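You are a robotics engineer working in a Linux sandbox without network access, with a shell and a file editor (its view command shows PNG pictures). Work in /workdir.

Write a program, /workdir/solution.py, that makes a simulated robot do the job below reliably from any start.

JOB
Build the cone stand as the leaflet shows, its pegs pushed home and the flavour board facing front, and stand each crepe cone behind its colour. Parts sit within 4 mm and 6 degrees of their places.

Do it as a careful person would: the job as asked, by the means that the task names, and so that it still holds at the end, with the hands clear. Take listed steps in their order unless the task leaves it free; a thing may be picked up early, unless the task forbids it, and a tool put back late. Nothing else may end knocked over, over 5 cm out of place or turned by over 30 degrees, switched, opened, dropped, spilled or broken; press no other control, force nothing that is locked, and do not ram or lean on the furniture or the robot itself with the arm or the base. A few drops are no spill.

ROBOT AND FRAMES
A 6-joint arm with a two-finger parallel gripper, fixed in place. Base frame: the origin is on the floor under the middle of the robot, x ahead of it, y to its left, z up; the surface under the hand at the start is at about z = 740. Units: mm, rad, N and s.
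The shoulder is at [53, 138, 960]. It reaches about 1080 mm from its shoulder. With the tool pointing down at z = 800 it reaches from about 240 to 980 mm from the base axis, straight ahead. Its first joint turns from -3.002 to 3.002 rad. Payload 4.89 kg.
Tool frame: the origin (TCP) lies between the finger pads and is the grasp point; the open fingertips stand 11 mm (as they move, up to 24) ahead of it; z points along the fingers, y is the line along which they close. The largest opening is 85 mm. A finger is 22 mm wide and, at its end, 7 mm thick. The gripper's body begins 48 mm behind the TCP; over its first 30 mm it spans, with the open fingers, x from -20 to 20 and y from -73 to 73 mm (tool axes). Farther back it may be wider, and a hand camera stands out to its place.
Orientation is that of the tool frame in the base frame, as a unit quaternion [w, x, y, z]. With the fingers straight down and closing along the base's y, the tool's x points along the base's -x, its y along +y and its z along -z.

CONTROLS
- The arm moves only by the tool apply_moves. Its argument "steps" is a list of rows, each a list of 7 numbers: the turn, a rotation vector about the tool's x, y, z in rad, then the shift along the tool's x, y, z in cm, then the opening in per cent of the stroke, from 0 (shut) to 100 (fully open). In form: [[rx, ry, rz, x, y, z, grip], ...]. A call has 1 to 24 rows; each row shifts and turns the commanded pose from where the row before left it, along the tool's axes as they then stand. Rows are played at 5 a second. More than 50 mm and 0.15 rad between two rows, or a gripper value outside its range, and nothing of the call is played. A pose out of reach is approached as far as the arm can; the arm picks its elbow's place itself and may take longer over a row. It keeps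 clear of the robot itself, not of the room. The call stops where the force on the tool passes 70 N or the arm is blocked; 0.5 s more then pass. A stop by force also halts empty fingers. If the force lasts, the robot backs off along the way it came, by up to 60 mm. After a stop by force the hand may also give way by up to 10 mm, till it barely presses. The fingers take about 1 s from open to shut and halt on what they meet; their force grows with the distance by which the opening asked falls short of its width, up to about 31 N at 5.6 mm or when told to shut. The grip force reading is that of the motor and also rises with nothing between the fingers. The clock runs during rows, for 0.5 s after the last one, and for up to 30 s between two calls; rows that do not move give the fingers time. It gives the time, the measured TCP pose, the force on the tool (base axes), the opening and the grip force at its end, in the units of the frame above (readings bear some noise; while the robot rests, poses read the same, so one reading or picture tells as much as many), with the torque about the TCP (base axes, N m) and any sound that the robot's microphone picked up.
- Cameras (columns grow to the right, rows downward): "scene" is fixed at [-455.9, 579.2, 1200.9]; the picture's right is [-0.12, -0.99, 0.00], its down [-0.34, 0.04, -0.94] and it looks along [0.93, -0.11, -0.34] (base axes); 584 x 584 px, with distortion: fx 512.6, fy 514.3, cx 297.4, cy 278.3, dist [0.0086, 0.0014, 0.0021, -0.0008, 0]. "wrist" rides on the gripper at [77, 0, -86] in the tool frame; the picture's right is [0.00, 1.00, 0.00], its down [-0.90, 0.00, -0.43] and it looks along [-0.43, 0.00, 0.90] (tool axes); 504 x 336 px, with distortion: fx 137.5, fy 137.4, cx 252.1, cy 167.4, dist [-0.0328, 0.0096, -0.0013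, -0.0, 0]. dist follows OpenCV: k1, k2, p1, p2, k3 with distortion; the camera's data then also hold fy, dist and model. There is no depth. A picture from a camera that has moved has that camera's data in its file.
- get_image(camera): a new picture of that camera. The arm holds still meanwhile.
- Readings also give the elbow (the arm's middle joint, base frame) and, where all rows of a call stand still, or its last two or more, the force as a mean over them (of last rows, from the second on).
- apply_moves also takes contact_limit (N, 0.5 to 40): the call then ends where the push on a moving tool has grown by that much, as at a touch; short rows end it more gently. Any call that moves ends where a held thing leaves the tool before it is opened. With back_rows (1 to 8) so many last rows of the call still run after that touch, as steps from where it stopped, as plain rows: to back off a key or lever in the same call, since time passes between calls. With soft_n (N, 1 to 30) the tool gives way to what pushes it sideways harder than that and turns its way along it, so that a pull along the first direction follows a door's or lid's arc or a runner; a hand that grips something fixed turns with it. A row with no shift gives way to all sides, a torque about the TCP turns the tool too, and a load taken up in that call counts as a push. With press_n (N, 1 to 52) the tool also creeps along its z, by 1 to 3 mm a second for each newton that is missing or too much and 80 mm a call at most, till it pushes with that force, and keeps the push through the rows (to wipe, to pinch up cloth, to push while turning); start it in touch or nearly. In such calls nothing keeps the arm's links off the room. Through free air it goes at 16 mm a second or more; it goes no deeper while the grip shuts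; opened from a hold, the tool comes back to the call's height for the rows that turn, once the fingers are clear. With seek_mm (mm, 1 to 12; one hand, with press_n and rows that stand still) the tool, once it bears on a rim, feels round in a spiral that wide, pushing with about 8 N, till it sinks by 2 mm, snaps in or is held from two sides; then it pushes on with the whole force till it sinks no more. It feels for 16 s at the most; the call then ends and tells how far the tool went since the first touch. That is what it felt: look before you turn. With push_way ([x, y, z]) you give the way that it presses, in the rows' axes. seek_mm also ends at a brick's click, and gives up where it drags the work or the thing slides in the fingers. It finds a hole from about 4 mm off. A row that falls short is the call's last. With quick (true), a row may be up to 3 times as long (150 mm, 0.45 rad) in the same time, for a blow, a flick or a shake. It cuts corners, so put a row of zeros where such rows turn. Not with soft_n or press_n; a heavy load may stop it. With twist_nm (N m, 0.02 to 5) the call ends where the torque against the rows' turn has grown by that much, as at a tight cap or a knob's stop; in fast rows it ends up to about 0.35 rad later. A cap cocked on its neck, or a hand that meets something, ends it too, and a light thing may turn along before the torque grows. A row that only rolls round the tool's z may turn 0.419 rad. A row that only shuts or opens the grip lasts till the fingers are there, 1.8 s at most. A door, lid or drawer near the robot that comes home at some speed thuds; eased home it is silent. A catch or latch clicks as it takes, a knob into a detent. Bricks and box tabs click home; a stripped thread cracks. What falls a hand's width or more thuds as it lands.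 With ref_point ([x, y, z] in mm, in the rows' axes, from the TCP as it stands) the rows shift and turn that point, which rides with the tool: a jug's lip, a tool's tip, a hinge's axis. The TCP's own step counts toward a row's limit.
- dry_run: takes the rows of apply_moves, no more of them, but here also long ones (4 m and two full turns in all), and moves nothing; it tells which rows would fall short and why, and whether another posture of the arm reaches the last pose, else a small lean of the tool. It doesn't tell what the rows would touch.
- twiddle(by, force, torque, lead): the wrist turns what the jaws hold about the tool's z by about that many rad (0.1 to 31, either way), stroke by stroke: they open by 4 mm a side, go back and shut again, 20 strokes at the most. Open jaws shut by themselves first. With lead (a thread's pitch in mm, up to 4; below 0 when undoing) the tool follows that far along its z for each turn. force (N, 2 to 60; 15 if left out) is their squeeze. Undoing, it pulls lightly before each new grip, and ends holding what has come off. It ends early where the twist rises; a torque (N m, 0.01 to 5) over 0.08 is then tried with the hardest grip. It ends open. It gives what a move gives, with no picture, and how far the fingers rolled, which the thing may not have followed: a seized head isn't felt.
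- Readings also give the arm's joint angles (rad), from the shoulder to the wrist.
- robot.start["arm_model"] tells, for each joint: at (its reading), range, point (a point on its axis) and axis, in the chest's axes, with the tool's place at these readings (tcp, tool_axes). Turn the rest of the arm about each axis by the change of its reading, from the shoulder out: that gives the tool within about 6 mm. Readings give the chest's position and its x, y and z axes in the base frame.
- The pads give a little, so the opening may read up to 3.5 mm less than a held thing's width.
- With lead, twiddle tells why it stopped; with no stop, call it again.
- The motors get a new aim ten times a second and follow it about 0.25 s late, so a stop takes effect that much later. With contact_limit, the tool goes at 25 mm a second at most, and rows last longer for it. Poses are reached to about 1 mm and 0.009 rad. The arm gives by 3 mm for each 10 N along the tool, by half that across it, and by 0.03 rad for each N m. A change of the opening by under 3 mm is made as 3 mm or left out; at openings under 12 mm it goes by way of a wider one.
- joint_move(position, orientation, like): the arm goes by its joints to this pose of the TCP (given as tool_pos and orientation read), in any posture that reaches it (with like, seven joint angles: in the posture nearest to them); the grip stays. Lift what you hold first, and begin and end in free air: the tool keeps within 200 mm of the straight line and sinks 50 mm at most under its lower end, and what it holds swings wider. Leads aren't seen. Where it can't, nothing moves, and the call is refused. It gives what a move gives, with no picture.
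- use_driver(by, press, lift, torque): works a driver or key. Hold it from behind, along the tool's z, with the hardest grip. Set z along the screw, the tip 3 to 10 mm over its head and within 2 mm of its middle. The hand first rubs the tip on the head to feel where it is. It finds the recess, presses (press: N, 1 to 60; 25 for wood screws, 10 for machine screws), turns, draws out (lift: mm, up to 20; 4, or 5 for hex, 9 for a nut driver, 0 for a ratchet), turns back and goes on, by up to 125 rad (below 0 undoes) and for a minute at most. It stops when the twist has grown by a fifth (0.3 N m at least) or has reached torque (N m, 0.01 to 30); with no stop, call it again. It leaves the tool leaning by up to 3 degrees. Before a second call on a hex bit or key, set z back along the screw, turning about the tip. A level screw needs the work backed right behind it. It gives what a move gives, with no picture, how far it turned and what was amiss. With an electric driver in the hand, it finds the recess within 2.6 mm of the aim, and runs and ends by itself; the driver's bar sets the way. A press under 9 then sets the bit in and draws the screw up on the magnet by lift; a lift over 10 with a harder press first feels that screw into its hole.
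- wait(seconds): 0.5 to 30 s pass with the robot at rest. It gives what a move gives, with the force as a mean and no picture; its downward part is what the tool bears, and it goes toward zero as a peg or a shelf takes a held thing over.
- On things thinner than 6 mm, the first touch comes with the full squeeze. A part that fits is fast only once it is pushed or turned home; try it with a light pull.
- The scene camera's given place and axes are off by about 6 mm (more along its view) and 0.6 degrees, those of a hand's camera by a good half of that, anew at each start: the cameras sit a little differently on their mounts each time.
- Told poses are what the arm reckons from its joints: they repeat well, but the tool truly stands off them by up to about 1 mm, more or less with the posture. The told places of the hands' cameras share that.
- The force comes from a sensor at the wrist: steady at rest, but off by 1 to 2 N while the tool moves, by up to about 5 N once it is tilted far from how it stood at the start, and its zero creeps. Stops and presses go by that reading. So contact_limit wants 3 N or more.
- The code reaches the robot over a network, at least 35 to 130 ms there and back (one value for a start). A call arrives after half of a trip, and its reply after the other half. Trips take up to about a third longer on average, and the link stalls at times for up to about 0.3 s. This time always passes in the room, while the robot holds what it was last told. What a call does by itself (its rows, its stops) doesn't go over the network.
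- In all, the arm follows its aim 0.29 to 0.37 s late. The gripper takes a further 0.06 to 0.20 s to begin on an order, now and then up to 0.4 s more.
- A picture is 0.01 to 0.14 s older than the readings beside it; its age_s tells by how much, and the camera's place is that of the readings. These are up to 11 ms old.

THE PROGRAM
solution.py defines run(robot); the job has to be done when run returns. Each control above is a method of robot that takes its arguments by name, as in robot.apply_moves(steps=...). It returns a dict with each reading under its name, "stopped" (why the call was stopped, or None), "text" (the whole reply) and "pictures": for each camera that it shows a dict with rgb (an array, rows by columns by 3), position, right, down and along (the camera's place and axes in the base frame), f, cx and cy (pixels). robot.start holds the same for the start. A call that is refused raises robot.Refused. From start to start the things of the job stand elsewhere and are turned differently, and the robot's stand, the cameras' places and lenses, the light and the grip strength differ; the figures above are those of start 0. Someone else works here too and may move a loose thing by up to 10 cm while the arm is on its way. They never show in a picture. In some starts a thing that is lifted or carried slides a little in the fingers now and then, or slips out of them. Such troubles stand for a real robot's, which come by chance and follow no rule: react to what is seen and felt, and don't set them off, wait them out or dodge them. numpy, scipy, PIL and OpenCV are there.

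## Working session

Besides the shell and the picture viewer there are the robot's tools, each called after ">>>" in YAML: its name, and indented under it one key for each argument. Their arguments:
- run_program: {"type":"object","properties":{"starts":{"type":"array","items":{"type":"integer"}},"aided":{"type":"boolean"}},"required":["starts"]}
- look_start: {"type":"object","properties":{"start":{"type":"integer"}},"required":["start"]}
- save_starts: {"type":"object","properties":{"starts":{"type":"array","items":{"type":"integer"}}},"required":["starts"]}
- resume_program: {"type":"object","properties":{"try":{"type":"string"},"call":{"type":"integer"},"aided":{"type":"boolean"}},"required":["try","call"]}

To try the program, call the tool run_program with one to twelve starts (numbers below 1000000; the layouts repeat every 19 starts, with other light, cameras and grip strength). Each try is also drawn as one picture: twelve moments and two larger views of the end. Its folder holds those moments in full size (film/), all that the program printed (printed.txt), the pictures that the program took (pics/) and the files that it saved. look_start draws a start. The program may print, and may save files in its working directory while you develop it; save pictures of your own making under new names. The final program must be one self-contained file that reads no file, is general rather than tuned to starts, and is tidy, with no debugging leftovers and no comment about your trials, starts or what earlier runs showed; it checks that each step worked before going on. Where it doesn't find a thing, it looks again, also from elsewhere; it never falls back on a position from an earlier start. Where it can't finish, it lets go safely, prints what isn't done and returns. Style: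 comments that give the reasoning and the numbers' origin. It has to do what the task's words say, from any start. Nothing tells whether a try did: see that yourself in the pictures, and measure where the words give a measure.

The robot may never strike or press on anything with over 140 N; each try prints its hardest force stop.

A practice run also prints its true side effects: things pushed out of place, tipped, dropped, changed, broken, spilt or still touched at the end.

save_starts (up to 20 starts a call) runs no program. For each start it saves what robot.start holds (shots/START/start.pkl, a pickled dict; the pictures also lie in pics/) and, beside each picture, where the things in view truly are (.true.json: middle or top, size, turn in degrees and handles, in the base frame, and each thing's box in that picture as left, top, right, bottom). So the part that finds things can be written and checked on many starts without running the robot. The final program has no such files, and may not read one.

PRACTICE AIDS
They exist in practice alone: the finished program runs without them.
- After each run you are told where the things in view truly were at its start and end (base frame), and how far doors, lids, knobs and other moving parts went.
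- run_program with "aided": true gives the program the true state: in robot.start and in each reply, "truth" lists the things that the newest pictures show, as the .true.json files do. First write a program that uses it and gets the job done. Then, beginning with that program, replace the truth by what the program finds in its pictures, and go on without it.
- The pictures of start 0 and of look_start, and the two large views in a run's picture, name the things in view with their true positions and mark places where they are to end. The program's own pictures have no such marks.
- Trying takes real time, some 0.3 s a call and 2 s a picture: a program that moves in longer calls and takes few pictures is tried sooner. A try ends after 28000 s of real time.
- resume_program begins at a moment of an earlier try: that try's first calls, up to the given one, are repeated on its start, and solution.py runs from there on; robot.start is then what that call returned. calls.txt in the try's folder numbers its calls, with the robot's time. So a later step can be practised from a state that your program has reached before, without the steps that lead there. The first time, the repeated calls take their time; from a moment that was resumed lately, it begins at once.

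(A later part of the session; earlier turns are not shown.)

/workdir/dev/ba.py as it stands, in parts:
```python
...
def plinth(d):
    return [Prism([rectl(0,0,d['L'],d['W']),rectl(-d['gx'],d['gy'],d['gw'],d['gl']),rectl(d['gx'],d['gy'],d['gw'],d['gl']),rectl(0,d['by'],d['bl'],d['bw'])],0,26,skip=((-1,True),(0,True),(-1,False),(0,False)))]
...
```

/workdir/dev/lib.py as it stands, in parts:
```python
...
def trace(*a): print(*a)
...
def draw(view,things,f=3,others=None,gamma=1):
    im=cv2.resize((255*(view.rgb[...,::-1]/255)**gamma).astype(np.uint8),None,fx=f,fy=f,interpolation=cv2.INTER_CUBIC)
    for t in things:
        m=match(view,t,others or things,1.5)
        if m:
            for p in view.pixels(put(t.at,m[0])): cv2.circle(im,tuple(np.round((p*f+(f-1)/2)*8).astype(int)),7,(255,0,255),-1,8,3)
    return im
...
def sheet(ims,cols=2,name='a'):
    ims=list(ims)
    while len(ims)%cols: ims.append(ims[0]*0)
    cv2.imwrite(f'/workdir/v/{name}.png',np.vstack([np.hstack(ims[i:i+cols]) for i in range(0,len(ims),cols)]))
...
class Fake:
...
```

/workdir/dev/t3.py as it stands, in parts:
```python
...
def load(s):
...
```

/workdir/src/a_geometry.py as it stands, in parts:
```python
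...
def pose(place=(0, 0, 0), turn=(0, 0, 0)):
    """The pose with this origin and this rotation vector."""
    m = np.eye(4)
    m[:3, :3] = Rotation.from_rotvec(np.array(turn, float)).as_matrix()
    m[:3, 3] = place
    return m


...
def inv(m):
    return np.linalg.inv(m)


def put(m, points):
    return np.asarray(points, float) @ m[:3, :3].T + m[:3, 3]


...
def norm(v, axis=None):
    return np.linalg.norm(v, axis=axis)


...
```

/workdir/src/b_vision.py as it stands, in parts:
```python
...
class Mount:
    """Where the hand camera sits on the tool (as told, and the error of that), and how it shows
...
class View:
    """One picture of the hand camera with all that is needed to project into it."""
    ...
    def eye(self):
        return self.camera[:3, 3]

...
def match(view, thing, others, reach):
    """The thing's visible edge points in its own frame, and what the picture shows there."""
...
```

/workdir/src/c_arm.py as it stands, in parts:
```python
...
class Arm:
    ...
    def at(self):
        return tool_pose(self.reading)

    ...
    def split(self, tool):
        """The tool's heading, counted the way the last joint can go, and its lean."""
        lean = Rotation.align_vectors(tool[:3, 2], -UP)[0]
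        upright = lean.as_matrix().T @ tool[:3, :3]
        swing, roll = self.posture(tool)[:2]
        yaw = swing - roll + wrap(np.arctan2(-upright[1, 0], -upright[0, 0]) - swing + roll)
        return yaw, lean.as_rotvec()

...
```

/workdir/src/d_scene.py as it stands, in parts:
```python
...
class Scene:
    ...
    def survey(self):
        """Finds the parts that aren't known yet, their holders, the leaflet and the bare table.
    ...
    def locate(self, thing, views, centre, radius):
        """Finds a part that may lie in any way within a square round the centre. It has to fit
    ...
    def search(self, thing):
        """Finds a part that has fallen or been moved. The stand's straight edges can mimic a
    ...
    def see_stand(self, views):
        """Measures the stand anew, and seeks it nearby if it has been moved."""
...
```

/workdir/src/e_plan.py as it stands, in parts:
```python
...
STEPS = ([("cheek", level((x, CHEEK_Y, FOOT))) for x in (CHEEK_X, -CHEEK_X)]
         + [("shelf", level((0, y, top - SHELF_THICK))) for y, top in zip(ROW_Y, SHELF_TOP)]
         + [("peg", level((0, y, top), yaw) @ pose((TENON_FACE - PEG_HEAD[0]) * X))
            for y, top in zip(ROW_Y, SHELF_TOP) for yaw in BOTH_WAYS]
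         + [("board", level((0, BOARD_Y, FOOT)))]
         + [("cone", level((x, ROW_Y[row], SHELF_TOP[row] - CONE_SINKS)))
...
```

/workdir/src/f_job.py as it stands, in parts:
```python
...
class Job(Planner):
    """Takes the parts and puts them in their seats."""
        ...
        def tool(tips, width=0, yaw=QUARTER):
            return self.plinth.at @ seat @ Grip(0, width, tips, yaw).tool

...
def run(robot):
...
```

View /workdir/v/a.png

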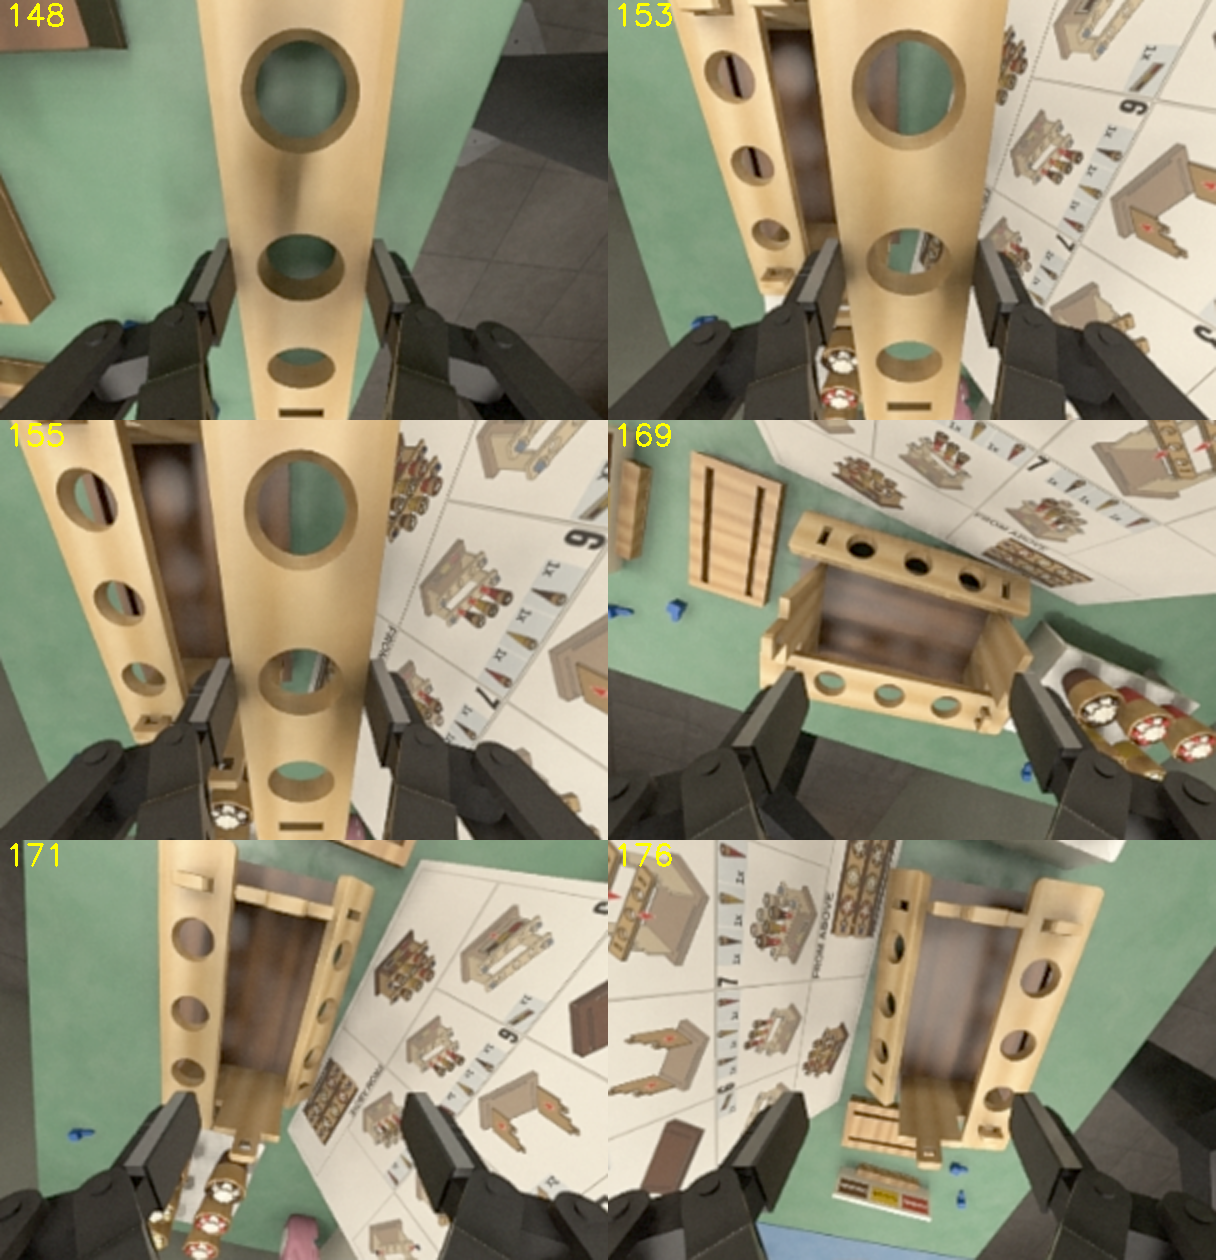

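```bash
cd /workdir && cat > dev/slides.py <<'E'
import glob,re,sys
import numpy as np
rows=[]
for f in sorted(glob.glob('runs/*/trace.txt')):
    if int(f[5:8])<int(sys.argv[1]): continue
    t=open(f).read()
    for seg in t.split('== point')[1:]:
        if not re.match(r' \d+ cone',seg) or 'gripped' not in seg: continue
        cl=re.findall(r'closing (\S+) (\S+) (\S+)',seg); g=re.search(r'gripped (\S+) (\S+)',seg)
        h=re.findall(r'held (\S+) \[[^]]*\] \[[^]]*\] \[([^]]*)\]',seg)
        pl=re.search(r'plan cone \S+ (\S+)',seg)
        rows.append((f[5:-10],pl and pl.group(1),len(cl),float(g.group(2)),[float(x[0]) for x in h],[float(x[1].split()[2]) for x in h], 'DROP' in seg, 'TROUBLE' in seg))
print(len(rows))
for r in rows:
    if r[5] and (max(r[5])>8 or min(r[4])<.7) or r[6]: print(*r)
print(np.round(np.percentile([min(r[4]) for r in rows if r[4]],[0,1,2,5,10,50]),2))
for n in range(1,5): 
    s=[r for r in rows if r[2]==n and r[5]]
    print(n,len(s),np.round(np.percentile([r[3] for r in s],[0,10,50,100]),2) if s else '',np.round(np.percentile([r[5][-1] for r in s],[50,90,100]),1) if s else '')
E
python3 dev/slides.py 34; cat dev/e46.py | head -40; sed -n 296,309p src/a_geometry.py; grep -n "on_edge" -A5 src/a_geometry.py src/b_vision.py | head -30
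```

```text
224
034_start18 0.000 3 1.1 [0.98, 0.87, 0.96, 0.95, 0.93, 0.97, 0.9] [-1.1, -0.461, 1.8, 4.1, 7.1, 7.7, 8.3] False False
042_start23 0.000 3 1.1 [1.02, 1.09, 1.05, 1.0] [0.5, 8.4, 9.2, 9.8] False False
042_start23 0.000 3 1.3 [1.07, 0.99, 1.02, 1.03, 0.96] [-0.7, 15.0, 17.4, 18.0, 18.7] False False
048_start304 0.000 4 0.7 [1.03, 0.99, 0.98, 0.92] [9.5, 11.5, 11.8, 11.9] False False
048_start307 0.000 4 0.6 [1.03, 1.04, 0.99, 0.93] [5.1, 9.2, 9.5, 10.1] False False
048_start308 0.000 2 1.1 [1.04, 1.01, 0.98, 0.99, 1.0, 1.02] [1.4, 23.4, 26.9, 28.8, 33.3, 36.4] False True
051_start312 0.000 4 0.9 [1.01, 1.0, 0.98, 0.88] [13.7, 16.9, 16.5, 16.7] False False
051_start314 0.000 4 1.0 [0.97, 0.95, 0.99, 0.9] [5.2, 7.7, 8.1, 8.1] False False
051_start315 0.000 4 1.0 [1.03, 0.98, 1.0, 0.91] [8.4, 11.1, 11.3, 11.5] False False
051_start317 0.000 2 1.1 [1.05, 1.07, 1.01, 0.98] [20.0, 22.4, 22.7, 22.4] False False
053_start1006 0.000 2 1.4 [1.05, 0.95, 1.06, 1.06, 0.98] [0.9, 15.2, 18.8, 19.3, 19.9] False False
[0.74 0.77 0.77 0.8  0.84 0.93]
1 0  
2 45 [1.1 1.1 1.3 2.2] [-0.8 -0.  36.4]
3 123 [0.9 1.1 1.5 2.6] [-0.8  0.1 18.7]
4 56 [0.6 1.  1.5 2.4] [-0.8  1.4 16.7]
exec(open('/workdir/dev/sub.py').read())
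# a cone behind the eye hides nothing
sub('a','''        ray = eye - points
        ray /= norm(ray, 1)[:, None]
''','''        far = norm(eye - points, 1)[:, None]
        ray = (eye - points) / far
''')
sub('a','np.linspace(-30, 30, 13)].clip(1, None)','np.linspace(-30, 30, 13)].clip(1, far)')
# walls
sub('b','''    def room(self, things):''','''    def walls(self):
        """The table stands in a corner of the room, with walls at its back and at its right end.
        Gives those two edges, each as its outward normal and its distance from the base axis."""
        _, labels, sizes, _ = cv2.connectedComponentsWithStats(self.bare)
        top = self.grid[(self.bare > 0) & (sizes[labels, cv2.CC_STAT_AREA] > 1000)]
        corners = cv2.boxPoints(cv2.minAreaRect(np.float32(top[:, :2])))
        sides = (corners + np.roll(corners, 1, 0)) / 2
        normals = sides - corners.mean(0)
        normals /= norm(normals, 1)[:, None]
        return [(normal, normal @ side) for normal, side in zip(normals, sides) if normal[0] > 0]

    def room(self, things):''')
sub('c','''    GIRTH = 62.  # radius of a ball round each housing of the wrist
''','''    GIRTH = 62.  # radius of a ball round each housing of the wrist
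    HAND = hand_points(85)
''')
sub('c','''        self.opening = 85.
        self.least''','''        self.opening = 85.
        self.walls = []
        self.least''')
sub('c','''        """For a tool pose: the first joint's angle, the last one's, the reach to spare, and the
        middles of the wrist's housings and of the forearm's end."""''','''        """For a tool pose: the first joint's angle, the last one's, how much farther the arm
        could go if it keeps 25 mm from the walls, and the middles of the wrist's housings and
        of the forearm's end."""''')
sub('c','''        links = [centre, centre - self.wrist * out, end, end + 80 * (UP - heading(swing))]
        return swing, roll, self.span - norm(end), self.root + links

    def can_reach(self, tool):
        _, roll, spare, _ = self.posture(tool)
        return 0 < spare < self.span - self.FOLDED and abs(roll) < self.ROLL_LIMIT
''','''        links = self.root + [centre, centre - self.wrist * out, end,
    return shifted(at, (*-put(at, shape.middle)[:2], -put(at, shape.skin)[:, 2].min()))


QUARTER = np.pi / 2
RESTS = {  # the ways in which each kind of part stays on a table
    "cheek": [lying(CHEEK, Y, a) for a in (QUARTER, -QUARTER)],
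    "shelf": [lying(SHELF, X, a) for a in (0, np.pi, QUARTER, -QUARTER)],
    "peg": [lying(PEG), lying(PEG, Y, QUARTER)]
    + [lying(PEG, X, a) for a in (QUARTER, -QUARTER, np.pi)],
    "board": [lying(BOARD)] + [lying(BOARD, about, a) for about in (X, Y)
                               for a in (QUARTER, -QUARTER)] + [lying(BOARD, X, np.pi)],
    "cone": [lying(CONE, Y, QUARTER - .2)]}


src/a_geometry.py:385:    def on_edge(self):
src/a_geometry.py-386-        return self.name == "shelf" and abs(self.at[2, 2]) < .55
src/a_geometry.py-387-
src/a_geometry.py-388-    def copy(self, at=None):
src/a_geometry.py-389-        return Thing(self.name, self.shape, self.at if at is None else at, self.sunk)
src/a_geometry.py-390-
```

```bash
cd /workdir && sed -n '/^class Mount/,/^def /p' src/b_vision.py | head -120; sed -n 310,401p src/a_geometry.py
```

```text
class Mount:
    """Where the hand camera sits on the tool (as told, and the error of that), and how it shows
    the green table: as the log ratios of red and of blue to green, and the log of green."""

    def __init__(self):
        self.samples = []
        self.told = np.eye(4)
        self.error = np.eye(4)
        self.green = None

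    def learn(self, tool, camera):
        # The tool's orientation is read to three decimals only, so several are averaged.
        if len(self.samples) < 12:
            self.samples.append(inv(tool) @ camera)
            self.told = blend(self.samples)


class View:
    """One picture of the hand camera with all that is needed to project into it."""
    hands = {}

    def __init__(self, picture, reading, mount):
        self.rgb = np.asarray(picture["rgb"], np.float32)
        self.mount = mount
        axes = np.array([picture["right"], picture["down"], picture["along"]], float).T
        self.told = pose(picture["position"], Rotation.from_matrix(axes).as_rotvec())
        mount.learn(tool_pose(reading), self.told)
        self.focus = np.array([picture["f"], picture.get("fy", picture["f"])])
        # The told centre counts from the picture's corner, indices from a pixel's middle.
        self.centre = np.array([picture["cx"], picture["cy"]]) - .5
        self.dist = np.array(picture.get("dist", np.zeros(5)), float)
        opening = int(round(np.clip(reading["width"], 0, 85)))
        if opening not in View.hands:
            View.hands[opening] = hand_shape(opening)
        self.hand = View.hands[opening]
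        self.layers = None

    @property
    def camera(self):
        return self.told @ self.mount.error

    @property
    def tool(self):
        return self.told @ inv(self.mount.told)

    @property
    def eye(self):
        return self.camera[:3, 3]

    def pixels(self, points, camera=None):
        """Projects base-frame points; those behind or far beside the lens land outside."""
        local = put(inv(self.camera if camera is None else camera), points)
        depth = np.maximum(local[..., 2], 1e-3)
        x, y = (local[..., 0] / depth).clip(-4, 4), (local[..., 1] / depth).clip(-4, 4)
        k1, k2, p1, p2, k3 = self.dist
        r2 = x * x + y * y
        gain = 1 + r2 * (k1 + r2 * (k2 + r2 * k3))
        bent = np.stack([x * gain + 2 * p1 * x * y + p2 * (r2 + 2 * x * x),
                         y * gain + p1 * (r2 + 2 * y * y) + 2 * p2 * x * y], -1)
        return np.where(local[..., 2:] > 10, bent * self.focus + self.centre, -99.)

    def shows(self, points, things=(), margin=6):
        """Which points are in the picture and hidden neither by the hand nor by the things."""
        uv = self.pixels(points)
        size = np.array(self.rgb.shape[1::-1])
        seen = ((uv > margin) & (uv < size - margin)).all(1)
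        for shape, at in [(self.hand, self.tool)] + [(t.shape, t.at) for t in things]:
            if seen.any():
                back = inv(at)
                seen[seen] = ~shape.hides(put(back, points[seen]), put(back, self.eye))
        return seen

    def tints(self):
        """Each pixel's log ratios of red and of blue to green, and the log of its green; and
        which pixels are bright enough for these to be sure."""
        red, green, blue = cv2.split(np.log(cv2.GaussianBlur(self.rgb, (0, 0), .6) + 4))
        return np.dstack([red - green, blue - green, green]), green > np.percentile(green, 90) - 1.2

    def greenest(self):
        """The tint of the greenest surface that fills a hundredth of the picture. No fixed bound
        would do, as a colour cast can make the grey wall half as green as the table."""
        tint, lit = self.tints()
        green = cv2.erode(np.where(lit, np.minimum(-tint[..., 0], -tint[..., 1]), -1), None)
        return np.median(tint[green > np.percentile(green, 99) - .08], 0)

    def colours(self):
        """Maps of how well each pixel fits each material, and of where the hand is not.

        Tints are taken against that of the table in the same picture, which cancels the
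        exposure and the colour cast."""
        if self.layers is None:
            tint, lit = self.tints()
            table = lit & (norm(tint[..., :2] - self.mount.green[:2], 2) < .1)
            base = np.median(tint[table], 0) if table.sum() > 1500 else self.mount.green
            red, blue, light = cv2.split(np.float32(tint - base))

            def over(value, low, high):
                return np.clip((value - low) / (high - low), 0, 1)

            # Where the red channel is at its limit, lit wood looks paler than it is.
            glare = over(tint[..., 0] + tint[..., 2], np.log(235), np.log(255))
            wood = (over(red + .15 * glare, .22, .34) * over(red, .9, .7)
                    * over(blue - .07 * glare, .03, -.05))
            self.layers = {
                "free": self.unhidden(),
                "green": (over(red + .15 * glare, .24, .14) * over(blue, .25, .15)
                          * over(light, -1.6, -1.1)),
                "wood": wood * over(light, -1.5, -1),
                "pale": wood * over(light, -.15, .15),
                "walnut": (over(red, .28, .37) * over(blue, -.16, -.06) * over(light, .25, .05)
                           * over(light, -1.3, -.9)),
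                "white": (over(red, .08, .16) * over(red, .42, .34) * over(blue, -.06, .04)
                          * over(blue, .4, .3) * over(light, -.1, .3)),
                "blue": over(blue - red, .25, .5) * over(blue, .15, .35),
                # These two hold in the hand's shadow too. A crepe is yellower than any wood.
                "cream": (over(red, .08, .16) * over(red, .5, .42) * over(blue, -.2, -.1)
                          * over(blue, .4, .3)),
                "crepe": over(red, .3, .4) * over(blue, -.13, -.23),
                "tint": np.dstack([red, blue, light]), "rgb": self.rgb}
        return self.layers
def tip_reach(opening):
    """How far the fingertips stand ahead of the TCP: they swing on links of 57.5 mm, which
    gives the stated 11 mm when open and 24 mm when shut."""
    return np.sqrt(57.5 ** 2 - (opening / 2 - 5.7) ** 2) - 33


def hand_shape(opening):
    """The gripper in the tool's frame, grown by about 2 mm, to mask it in pictures."""
    half, tip = opening / 2, tip_reach(opening)
    prisms = [Prism([[(-45, -150), (45, -150), (45, -80), (22, -52), (-22, -52), (-45, -80)]],
                    -23, 23, UPRIGHT)]
    for side in (-1, 1):
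        pad = [(half + 1, tip + 2), (half + 16, tip + 2), (half + 16, tip - 40),
               (half + 1, tip - 40)]
        links = [(half - 1, tip - 36), (half + 35, tip - 43), (75, -90), (0, -90), (3, -75)]
        prisms += [Prism([np.array(pad) * (side, 1)], -13, 13, UPRIGHT),
                   Prism([np.array(links) * (side, 1)], -21, 21, UPRIGHT)]
    return Shape(*prisms, step=None)


def hand_boxes(width, opening):
    """The room that the hand takes up between two openings, as boxes in the tool's frame that
    are mirrored in y: x from, x to, y from, y to, z from, z to."""
    inner, half, tip = width / 2, opening / 2, tip_reach(width)
    return np.array([(-11, 11, inner, half + 8, tip - 6, tip),  # fingertip
                     (-11.5, 11.5, inner, half + 14, tip - 38, tip - 6),  # finger
                     (-18, 18, half, half + 32, tip - 55, tip - 38),  # its links
                     (-18, 18, 0, min(half + 45, 73), tip - 70, tip - 55),
                     (-20, 20, 0, 73, -103, tip - 70),
                     (-40, 40, 0, 40, -250, -103),  # body
                     (-58, -20, 0, 20, -122, -80),  # box on its back
                     (40, 104, 0, 16, -130, -84)])  # camera


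def box_gaps(boxes, tool, points, floor):
    """How far each of the hand's boxes is from the points and from the floor's height."""
    low, high = boxes[:, ::2], boxes[:, 1::2]
    at = put(inv(tool), points)
    at = at[at[:, 2] < 35]
    at[:, 1] = abs(at[:, 1])
    beyond = np.maximum(low - at[:, None], at[:, None] - high)
    gaps = (norm(beyond.clip(0), 2) + beyond.max(2).clip(None, 0)).min(0, initial=99)
    rise = np.array([tool[2, 0], -abs(tool[2, 1]), tool[2, 2]])
    return np.minimum(gaps, tool[2, 3] + np.minimum(low * rise, high * rise).sum(1) - floor)


def hand_points(opening):
    """Points all through the hand, its corners among them, in the tool's frame."""
    half = np.array([point for box in hand_boxes(opening, opening) for point in itertools.product(
        *np.linspace(box[::2], box[1::2], 3).T)])
    return np.vstack([half, half * (1, -1, 1)])


class Thing:
    """A part with the pose at which it was last seen, and how deep it stands in a holder."""

    def __init__(self, name, shape, at, sunk=0.):
        self.name, self.shape, self.at, self.sunk = name, shape, at, sunk
        self.known = True  # false while its pose is only a guess
        self.colour = None  # of a cone; of the board, its three colours from left to right
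        self.step = None  # of the leaflet, once it is built in

    @property
    def place(self):
        return self.at[:3, 3]

    @property
    def middle(self):
        return put(self.at, self.shape.middle)

    @property
    def skin(self):
        return put(self.at, self.shape.skin)

    @property
    def on_edge(self):
        return self.name == "shelf" and abs(self.at[2, 2]) < .55

    def copy(self, at=None):
        return Thing(self.name, self.shape, self.at if at is None else at, self.sunk)

    def alike(self, at=None):
        """The poses in which it looks and serves the same as in this one."""
        at = self.at if at is None else at
        return turned(at, {"shelf": 2, "cone": 24}.get(self.name, 1))

    def offset(self, at):
        """How far it is shifted and turned from a pose."""
        shift = self.middle - put(at, self.shape.middle)
        if self.name == "cone":
            return shift, lean_of(inv(at) @ self.at)
        return shift, min(norm(turn_of(inv(at) @ m)) for m in self.alike())
```

```bash
cd /workdir && cat > dev/un.py <<'E'
# offline access to the pictures of an unaided try
exec(open('/workdir/dev/lib.py').read())
import json
TOLD=np.eye(4); TOLD[:3,:3]=Rotation.from_matrix(np.array([[0,1,0],[-.9,0,-.43],[-.43,0,.9]]).T).as_matrix(); TOLD[:3,3]=(77,0,-86)
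class Un:
    def __init__(s,run):
        s.run=run; s.files=sorted(glob.glob(f'/workdir/runs/{run}/pics/*wrist.png'))[1:]; s.nums=[int(f[-13:-10]) for f in s.files]
        n=int(run.split('start')[1]); st=pickle.load(open(f'/workdir/shots/{n%19}/start.pkl','rb'))
        s.job=job=Job(Fake(st))
        it=iter(s.nums); job.look_from=lambda goal: s.view(next(it))
        v=View(st['pictures']['wrist'],st,Mount()); global TOLD; TOLD=v.mount.told
        job.survey()
    def view(s,n,width=85):
        f=f'/workdir/runs/{s.run}/pics/{n:03d}_wrist'; p=json.load(open(f+'.json')); p['rgb']=cv2.imread(f+'.png')[...,::-1]
        cam=pose(p['position'],Rotation.from_matrix(np.array([p['right'],p['down'],p['along']]).T).as_rotvec()); tool=cam@inv(TOLD)
        q=Rotation.from_matrix(tool[:3,:3]).as_quat()
        r=dict(s.job.arm.reading,tool_pos=tool[:3,3],orientation=[q[3],*q[:3]],width=width)
        s.job.arm.reading=r; s.job.arm.aim=s.job.arm.at
        v=View(p,r,s.job.arm.mount); v.index=n; return v
    def build(s,n):
        job=s.job
        for step,(name,seat) in enumerate(STEPS[:n]):
            t=min([t for t in job.loose if t.name==name],key=lambda t:norm(t.place-(job.plinth.at@seat)[:3,3]))
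            job.loose.remove(t); job.built.append(t); t.step=step; t.at=job.plinth.at@seat; t.sunk=0
E
cat > dev/u1.py <<'E'
exec(open('/workdir/dev/un.py').read())
_t=trace; trace=lambda *a:None
U=Un('063_start1021'); job=U.job; U.build(3); trace=_t
sh=[t for t in job.loose if t.name=='shelf'][0]; sh.known=False
views=[U.view(n) for n in (180,182,184,186)] if 186 in U.nums else [U.view(n) for n in (169,171,173,176)]
print(U.nums[44:52]); job.see_stand(views)
s,f=job.locate(sh,views,np.array([594,459,770.]),200); print(s,inv(job.plinth.at)@f.at, put(inv(job.plinth.at),f.middle))
print([ (t.name,put(inv(job.plinth.at),t.place)) for t in job.fixtures])
sh.at=f.at; sh.known=True
pickle.dump(f.at,open('dev/u1.pkl','wb'))
sheet([draw(v,[f]+job.fixtures[:1],2,job.things,.7) for v in views])
E
time python3 dev/u1.py; grep -n "^LEAFLET" -B3 -A4 src/a_geometry.py
```

```text
[180, 182, 184, 186, 190, 192, 194, 196]
stand 0.8499017032192283 [-0.31 -0.27 -0.31] -0.0027753266726562955
locate shelf [ 86.75  87.4  593.79 460.37 769.97   0.03   0.75  -0.66] [ 66.6   91.65 590.37 456.13 766.27  -0.03   0.91   0.41] [ 64.69  90.42 585.34 450.3  763.2    0.01  -1.     0.09]
0.867518850777804 [[  1.    -0.04   0.    -2.65]
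 [ -0.03  -0.66  -0.75 110.54]
 [  0.03   0.75  -0.66  33.94]
 [  0.     0.     0.     1.  ]] [ -2.64 105.98  30.04]
[('leaflet', array([ 28.37, 142.16,   0.31])), ('rack', array([-226.41,   77.99,    0.31])), ('holder', array([-361.43,   80.  ,    0.31])), ('tray', array([290.44, -19.69,   0.31]))]
287-TRAY_HOLES = [(x, y) for x in (-75, 0, 75) for y in (-37, 37)]
288-TRAY = Shape(Prism([oblong(0, 0, 224, 144)] + [circle(*hole, 18.2) for hole in TRAY_HOLES], 70, 80),
289-             *[Prism([oblong(x, 0, 6, 144)], 0, 70) for x in (-109, 109)], step=5.)
290:LEAFLET = Shape(Prism([oblong(0, 150, 420, 300)], -2, 0, pose(turn=(1.06, 0, 0))), step=8.)
291-
292-
293-def lying(shape, about=X, angle=0.):
294-    """The pose of a part that is turned so, and rests on z = 0 with its middle over the origin."""
real	0m46.188s
user	0m43.889s
sys	0m2.942s
```

```bash
cd /workdir && cat > dev/clos.py <<'E'
import glob,re,sys,collections
import numpy as np
T=collections.defaultdict(list); S=collections.defaultdict(list)
for f in sorted(glob.glob('runs/*/trace.txt')):
    if int(f[5:8])<34: continue
    t=open(f).read()
    for seg in t.split('== point')[1:]:
        if not re.match(r' \d+ cone',seg) or 'gripped' not in seg: continue
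        cl=[tuple(map(float,c)) for c in re.findall(r'closing (\S+) (\S+) (\S+)',seg)]
        for a,b in zip(cl,cl[1:]): T[round(b[0],1),a[2]].append(b[2])
        h=re.findall(r'held (\S+) \[[^]]*\] \[[^]]*\] \[([^]]*)\]',seg)
        if h: S[cl[-1][2]].append(max(float(x[1].split()[2]) for x in h))
for k in sorted(T): print(k,len(T[k]),np.round(np.percentile(T[k],[0,50,100]),1))
for k in sorted(S): print('F',k,len(S[k]),sum(s>3 for s in S[k]),sum(s>12 for s in S[k]))
E
python3 dev/clos.py; cat dev/sub.py; cat dev/ex13.py
```

```text
(48.6, 0.0) 5 [0.4 1.3 2. ]
(48.6, 0.1) 11 [0.1 1.4 1.9]
(48.6, 0.2) 9 [0.7 1.2 1.9]
(48.6, 0.3) 4 [1.2 1.6 1.8]
(48.6, 0.4) 6 [0.1 1.4 2.4]
(48.6, 0.5) 6 [0.  1.4 1.9]
(48.6, 0.6) 4 [1.  1.2 1.5]
(48.6, 0.7) 1 [0.4 0.4 0.4]
(48.6, 0.8) 10 [0.1 1.4 2.1]
(48.8, 0.0) 9 [0.2 1.3 2.1]
(48.8, 0.1) 12 [0.  1.  2.1]
(48.8, 0.2) 18 [0.1 1.2 2.3]
(48.8, 0.3) 16 [0.4 1.6 2.4]
(48.8, 0.4) 24 [0.1 1.4 2.2]
(48.8, 0.5) 16 [0.  1.4 2.2]
(48.8, 0.6) 23 [0.  1.4 2.2]
(48.8, 0.7) 18 [0.1 1.  2. ]
(48.8, 0.8) 20 [0.1 1.2 2.4]
(48.8, 0.9) 12 [0.  0.7 2. ]
(48.8, 1.0) 11 [0.  1.1 2.6]
(49.0, 0.0) 16 [0.1 0.7 1.8]
(49.0, 0.1) 16 [0.  0.6 1.9]
(49.0, 0.2) 19 [0.  0.7 1.6]
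(49.0, 0.3) 21 [0.  0.8 1.7]
(49.0, 0.4) 19 [0.  0.8 2. ]
(49.0, 0.5) 18 [0.1 0.6 2.1]
(49.0, 0.6) 11 [0.2 0.8 1.8]
(49.0, 0.7) 20 [0.  0.6 1.6]
(49.0, 0.8) 18 [0.  0.6 1.4]
(49.0, 0.9) 16 [0.1 0.6 1.1]
(49.0, 1.0) 15 [0.2 0.5 0.9]
(49.0, 1.1) 6 [0.2 1.  2. ]
(49.0, 1.2) 14 [0.1 0.6 2.2]
(49.0, 1.3) 4 [0.  0.6 1.4]
(49.0, 1.4) 4 [0.4 0.6 0.7]
(49.0, 1.5) 2 [0.9 1.  1.2]
(49.0, 1.6) 3 [0.2 0.6 1.1]
(49.0, 1.7) 2 [0.7 0.9 1.1]
F 0.0 1 0 0
F 0.1 3 0 0
F 0.2 1 0 0
F 0.4 3 0 0
F 0.6 1 1 0
F 0.7 2 1 0
F 0.8 1 0 0
F 0.9 8 3 1
F 1.0 6 2 0
F 1.1 28 4 2
F 1.2 22 0 0
F 1.3 21 1 1
F 1.4 16 1 1
F 1.5 18 0 0
F 1.6 18 0 0
F 1.7 14 0 0
F 1.8 12 0 0
F 1.9 17 0 0
F 2.0 11 0 0
F 2.1 10 0 0
F 2.2 5 0 0
F 2.3 1 0 0
F 2.4 4 0 0
F 2.6 1 0 0
def sub(f,a,b):
    f='/workdir/src/'+[x for x in __import__('os').listdir('/workdir/src') if x[0]==f][0]
    s=open(f).read(); assert s.count(a)==1,(f,a,s.count(a)); open(f,'w').write(s.replace(a,b))

# ---- experiment: only the first steps
_open = Job.open_steps
Job.open_steps = lambda self: [s for s in _open(self) if s < 4]
Job.ATTEMPTS = 3
```

```bash
cd /workdir && cat > dev/gf.py <<'E'
import glob,re,sys,pickle
import numpy as np
for f in sorted(glob.glob('runs/048*/trace.txt')+glob.glob('runs/051*/trace.txt'))[:20:1]:
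    t=open(f).read(); L=pickle.load(open(f[:-9]+'log.pkl','rb'))['views']
    for seg in t.split('== point')[1:]:
        if not re.match(r' \d+ cone',seg) or 'gripped' not in seg: continue
        cl=[tuple(map(float,c)) for c in re.findall(r'closing (\S+) (\S+) (\S+)',seg)]
        h=re.findall(r'#(\d+) held (\S+) \[[^]]*\] \[[^]]*\] \[([^]]*)\]',seg)
        sl=[round(float(x[2].split()[2])) for x in h]
        if max(sl,default=0)>3 or np.random.rand()<.25: print(f[5:-10],[(c[1],c[2]) for c in cl],'|',[(L[int(x[0])][1]['width'],L[int(x[0])][1]['gripper_force']) for x in h],sl)
E
python3 dev/gf.py | tr -d '(),' | cut -c1-200
```

```text
048_start300 [49.6 1.7 49.6 0.7 49.6 1.7] | [49.6 1.8 49.6 1.9 49.6 2.1 49.6 1.8] [0 0 -1 -1]
048_start300 [49.6 1.2 49.6 0.3 49.6 2.1] | [49.6 1.9 49.6 2.0 49.6 2.0 49.6 2.0] [0 0 -1 0]
048_start301 [49.6 1.0 49.6 0.5 49.6 1.5] | [49.6 1.6 49.6 1.3 49.6 1.8 49.6 1.6] [0 0 0 -1]
048_start301 [49.9 0.3 49.6 0.6 49.6 0.8 49.3 1.4] | [49.3 1.2 49.3 1.2 49.3 1.4 49.3 1.9] [0 0 0 -1]
048_start302 [49.5 0.5 49.2 2.1] | [49.2 2.1 49.2 2.2 49.2 1.9 49.2 2.3] [-1 0 0 -1]
048_start303 [49.6 0.4 49.6 0.8 49.1 1.5] | [49.6 1.5 49.6 1.4 49.6 1.6 49.6 1.8] [-1 -1 -1 -1]
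048_start303 [50.0 0.6 49.6 1.1] | [49.6 1.6 49.6 1.2 49.6 1.4 49.6 0.8] [-1 -1 -1 -1]
048_start304 [49.6 0.9 49.6 0.5 49.6 0.0 49.3 1.2] | [49.3 1.2 49.3 1.7 49.3 1.6 49.3 1.2] [0 0 0 -1]
048_start304 [49.9 0.0 49.3 0.1 49.3 0.2 49.3 0.7] | [49.6 1.2 49.6 0.5 49.6 0.3 49.6 0.4] [10 12 12 12]
048_start304 [49.6 0.2 49.6 0.1 49.3 1.4] | [49.3 0.7 49.3 1.1 49.3 0.9 49.3 1.4] [-1 -1 -1 -1]
048_start306 [50.3 1.4 49.5 0.5 49.1 1.5] | [49.5 1.9 49.5 2.2 49.5 1.9 49.5 1.6] [-1 -1 -1 -1]
048_start306 [49.1 0.4 49.5 0.8 49.1 1.2] | [49.1 1.9 49.1 1.1 49.1 1.1 49.1 1.1] [-1 -1 -1 -1]
048_start306 [49.9 0.0 49.1 0.4 49.5 0.6 49.1 1.1] | [49.1 1.6 49.1 1.2 49.1 1.1 49.1 1.2] [-1 -1 -1 -1]
048_start307 [49.6 1.2 49.6 0.7 49.2 1.7] | [49.2 1.2 49.2 1.3 49.2 1.4 49.2 2.1] [0 0 0 0]
048_start307 [50.0 0.2 49.2 0.9 49.2 0.5 49.2 0.0] | [48.8 1.6 48.8 1.9 48.8 2.3 48.8 1.7] [-1 -1 -1 -1]
048_start307 [49.6 0.4 49.2 1.0 49.2 0.8 49.2 0.6] | [49.6 0.5 49.2 0.5 49.2 0.5 49.6 1.1] [5 9 10 10]
048_start307 [49.6 0.3 49.6 0.0 49.2 1.4] | [48.8 1.9 48.8 1.6 48.8 0.8 48.8 1.4] [-1 -1 -1 -1]
048_start308 [50.0 0.1 49.2 0.9 49.2 0.6 49.2 1.2] | [49.2 1.1 49.2 1.3 49.2 1.7 49.2 1.1] [-2 -2 -2 -2]
048_start308 [49.6 1.1 49.6 1.1] | [49.6 0.5 50.0 0.9 50.0 0.4 49.6 0.7 50.0 0.8] [1 27 29 33 36]
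048_start308 [49.6 0.5 49.6 0.3 49.2 1.3] | [49.6 1.5 49.6 1.9 49.6 1.5 49.6 0.7] [0 0 0 0]
051_start305 [49.7 0.7 49.7 0.8 49.3 2.4] | [49.3 1.7 49.3 2.0 49.3 1.2 49.3 2.1] [0 0 0 0]
051_start305 [49.7 0.7 49.7 0.6 49.7 2.0] | [49.7 2.4 49.7 1.9 49.7 2.0 49.7 1.6] [-1 -1 -1 -2]
051_start305 [49.7 1.6 49.7 0.6 49.7 1.9] | [49.7 2.5 49.7 1.7 49.7 1.3 49.7 2.4] [-2 -2 -2 -2]
051_start310 [50.0 0.0 49.3 0.8 49.3 0.1 49.3 1.2] | [49.3 1.3 49.3 1.6 49.3 1.5 49.3 1.8] [-1 -1 -1 -1]
051_start311 [49.7 0.9 49.7 0.6 49.7 1.1] | [49.7 1.3 49.7 1.9 49.7 0.8 49.7 1.2] [0 0 0 0]
051_start312 [49.9 0.2 49.7 1.3] | [49.7 1.1 49.7 0.6 49.7 1.0 49.7 1.1 49.7 1.0] [-4 -3 -2 -2 -2]
051_start312 [49.2 0.7 49.2 0.1 49.7 0.3 49.2 1.7] | [49.2 1.2 49.2 1.1 49.2 1.1 49.2 1.9] [0 0 0 0]
051_start312 [49.9 0.4 49.2 0.2 49.2 0.1 49.2 0.9] | [49.7 0.6 49.7 0.4 49.7 0.8 49.7 0.8] [14 17 16 17]
051_start314 [49.6 0.6 49.6 0.3 49.1 0.6 49.1 1.0] | [49.1 1.0 49.1 0.7 49.1 0.5 49.1 0.6] [5 8 8 8]
051_start314 [49.6 0.5 49.6 1.6] | [49.6 1.4 49.6 1.5 49.6 1.6 49.6 1.1] [0 -1 -1 -1]
051_start315 [50.0 0.0 49.2 0.2 49.2 0.8 49.2 1.0] | [49.2 0.1 49.6 0.5 49.6 0.2 49.6 1.1] [8 11 11 12]
051_start315 [49.6 0.8 49.6 0.5 49.2 1.1] | [49.2 1.6 49.2 1.5 49.2 1.4 49.2 1.3] [-1 -1 -1 -1]
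051_start316 [50.0 0.7 49.6 1.6] | [49.6 0.8 49.6 1.0 49.6 1.3] [-1 1 -1]
051_start316 [50.0 0.2 49.3 1.1] | [49.3 1.4 49.3 1.0 49.3 0.7 49.3 1.0] [-1 -1 -1 -1]
051_start316 [50.0 0.5 49.6 1.3] | [49.6 2.1 49.6 1.7 49.6 1.5 49.6 1.9] [0 -3 -4 -2]
051_start317 [49.5 1.0 49.5 0.5 49.2 1.8] | [49.5 2.0 49.5 1.7 49.5 2.2 49.5 1.8] [-1 -1 -1 -1]
051_start317 [49.5 0.9 49.5 1.1] | [49.5 1.4 49.5 0.7 49.5 0.7 49.5 1.2] [20 22 23 22]
051_start318 [49.5 0.3 49.5 0.5 49.2 1.5] | [49.2 1.7 49.2 2.1 49.2 1.2 49.2 1.7] [-1 -1 -1 -1]
051_start318 [50.0 0.5 49.2 0.7 49.5 0.1 48.8 1.6] | [48.8 1.4 48.8 1.4 48.8 1.4 48.8 1.3] [-2 -2 -2 -2]
051_start318 [50.0 0.5 49.2 1.4] | [49.2 0.9 49.2 1.5 49.2 1.5 49.2 1.5] [-2 -2 -2 -2]
```

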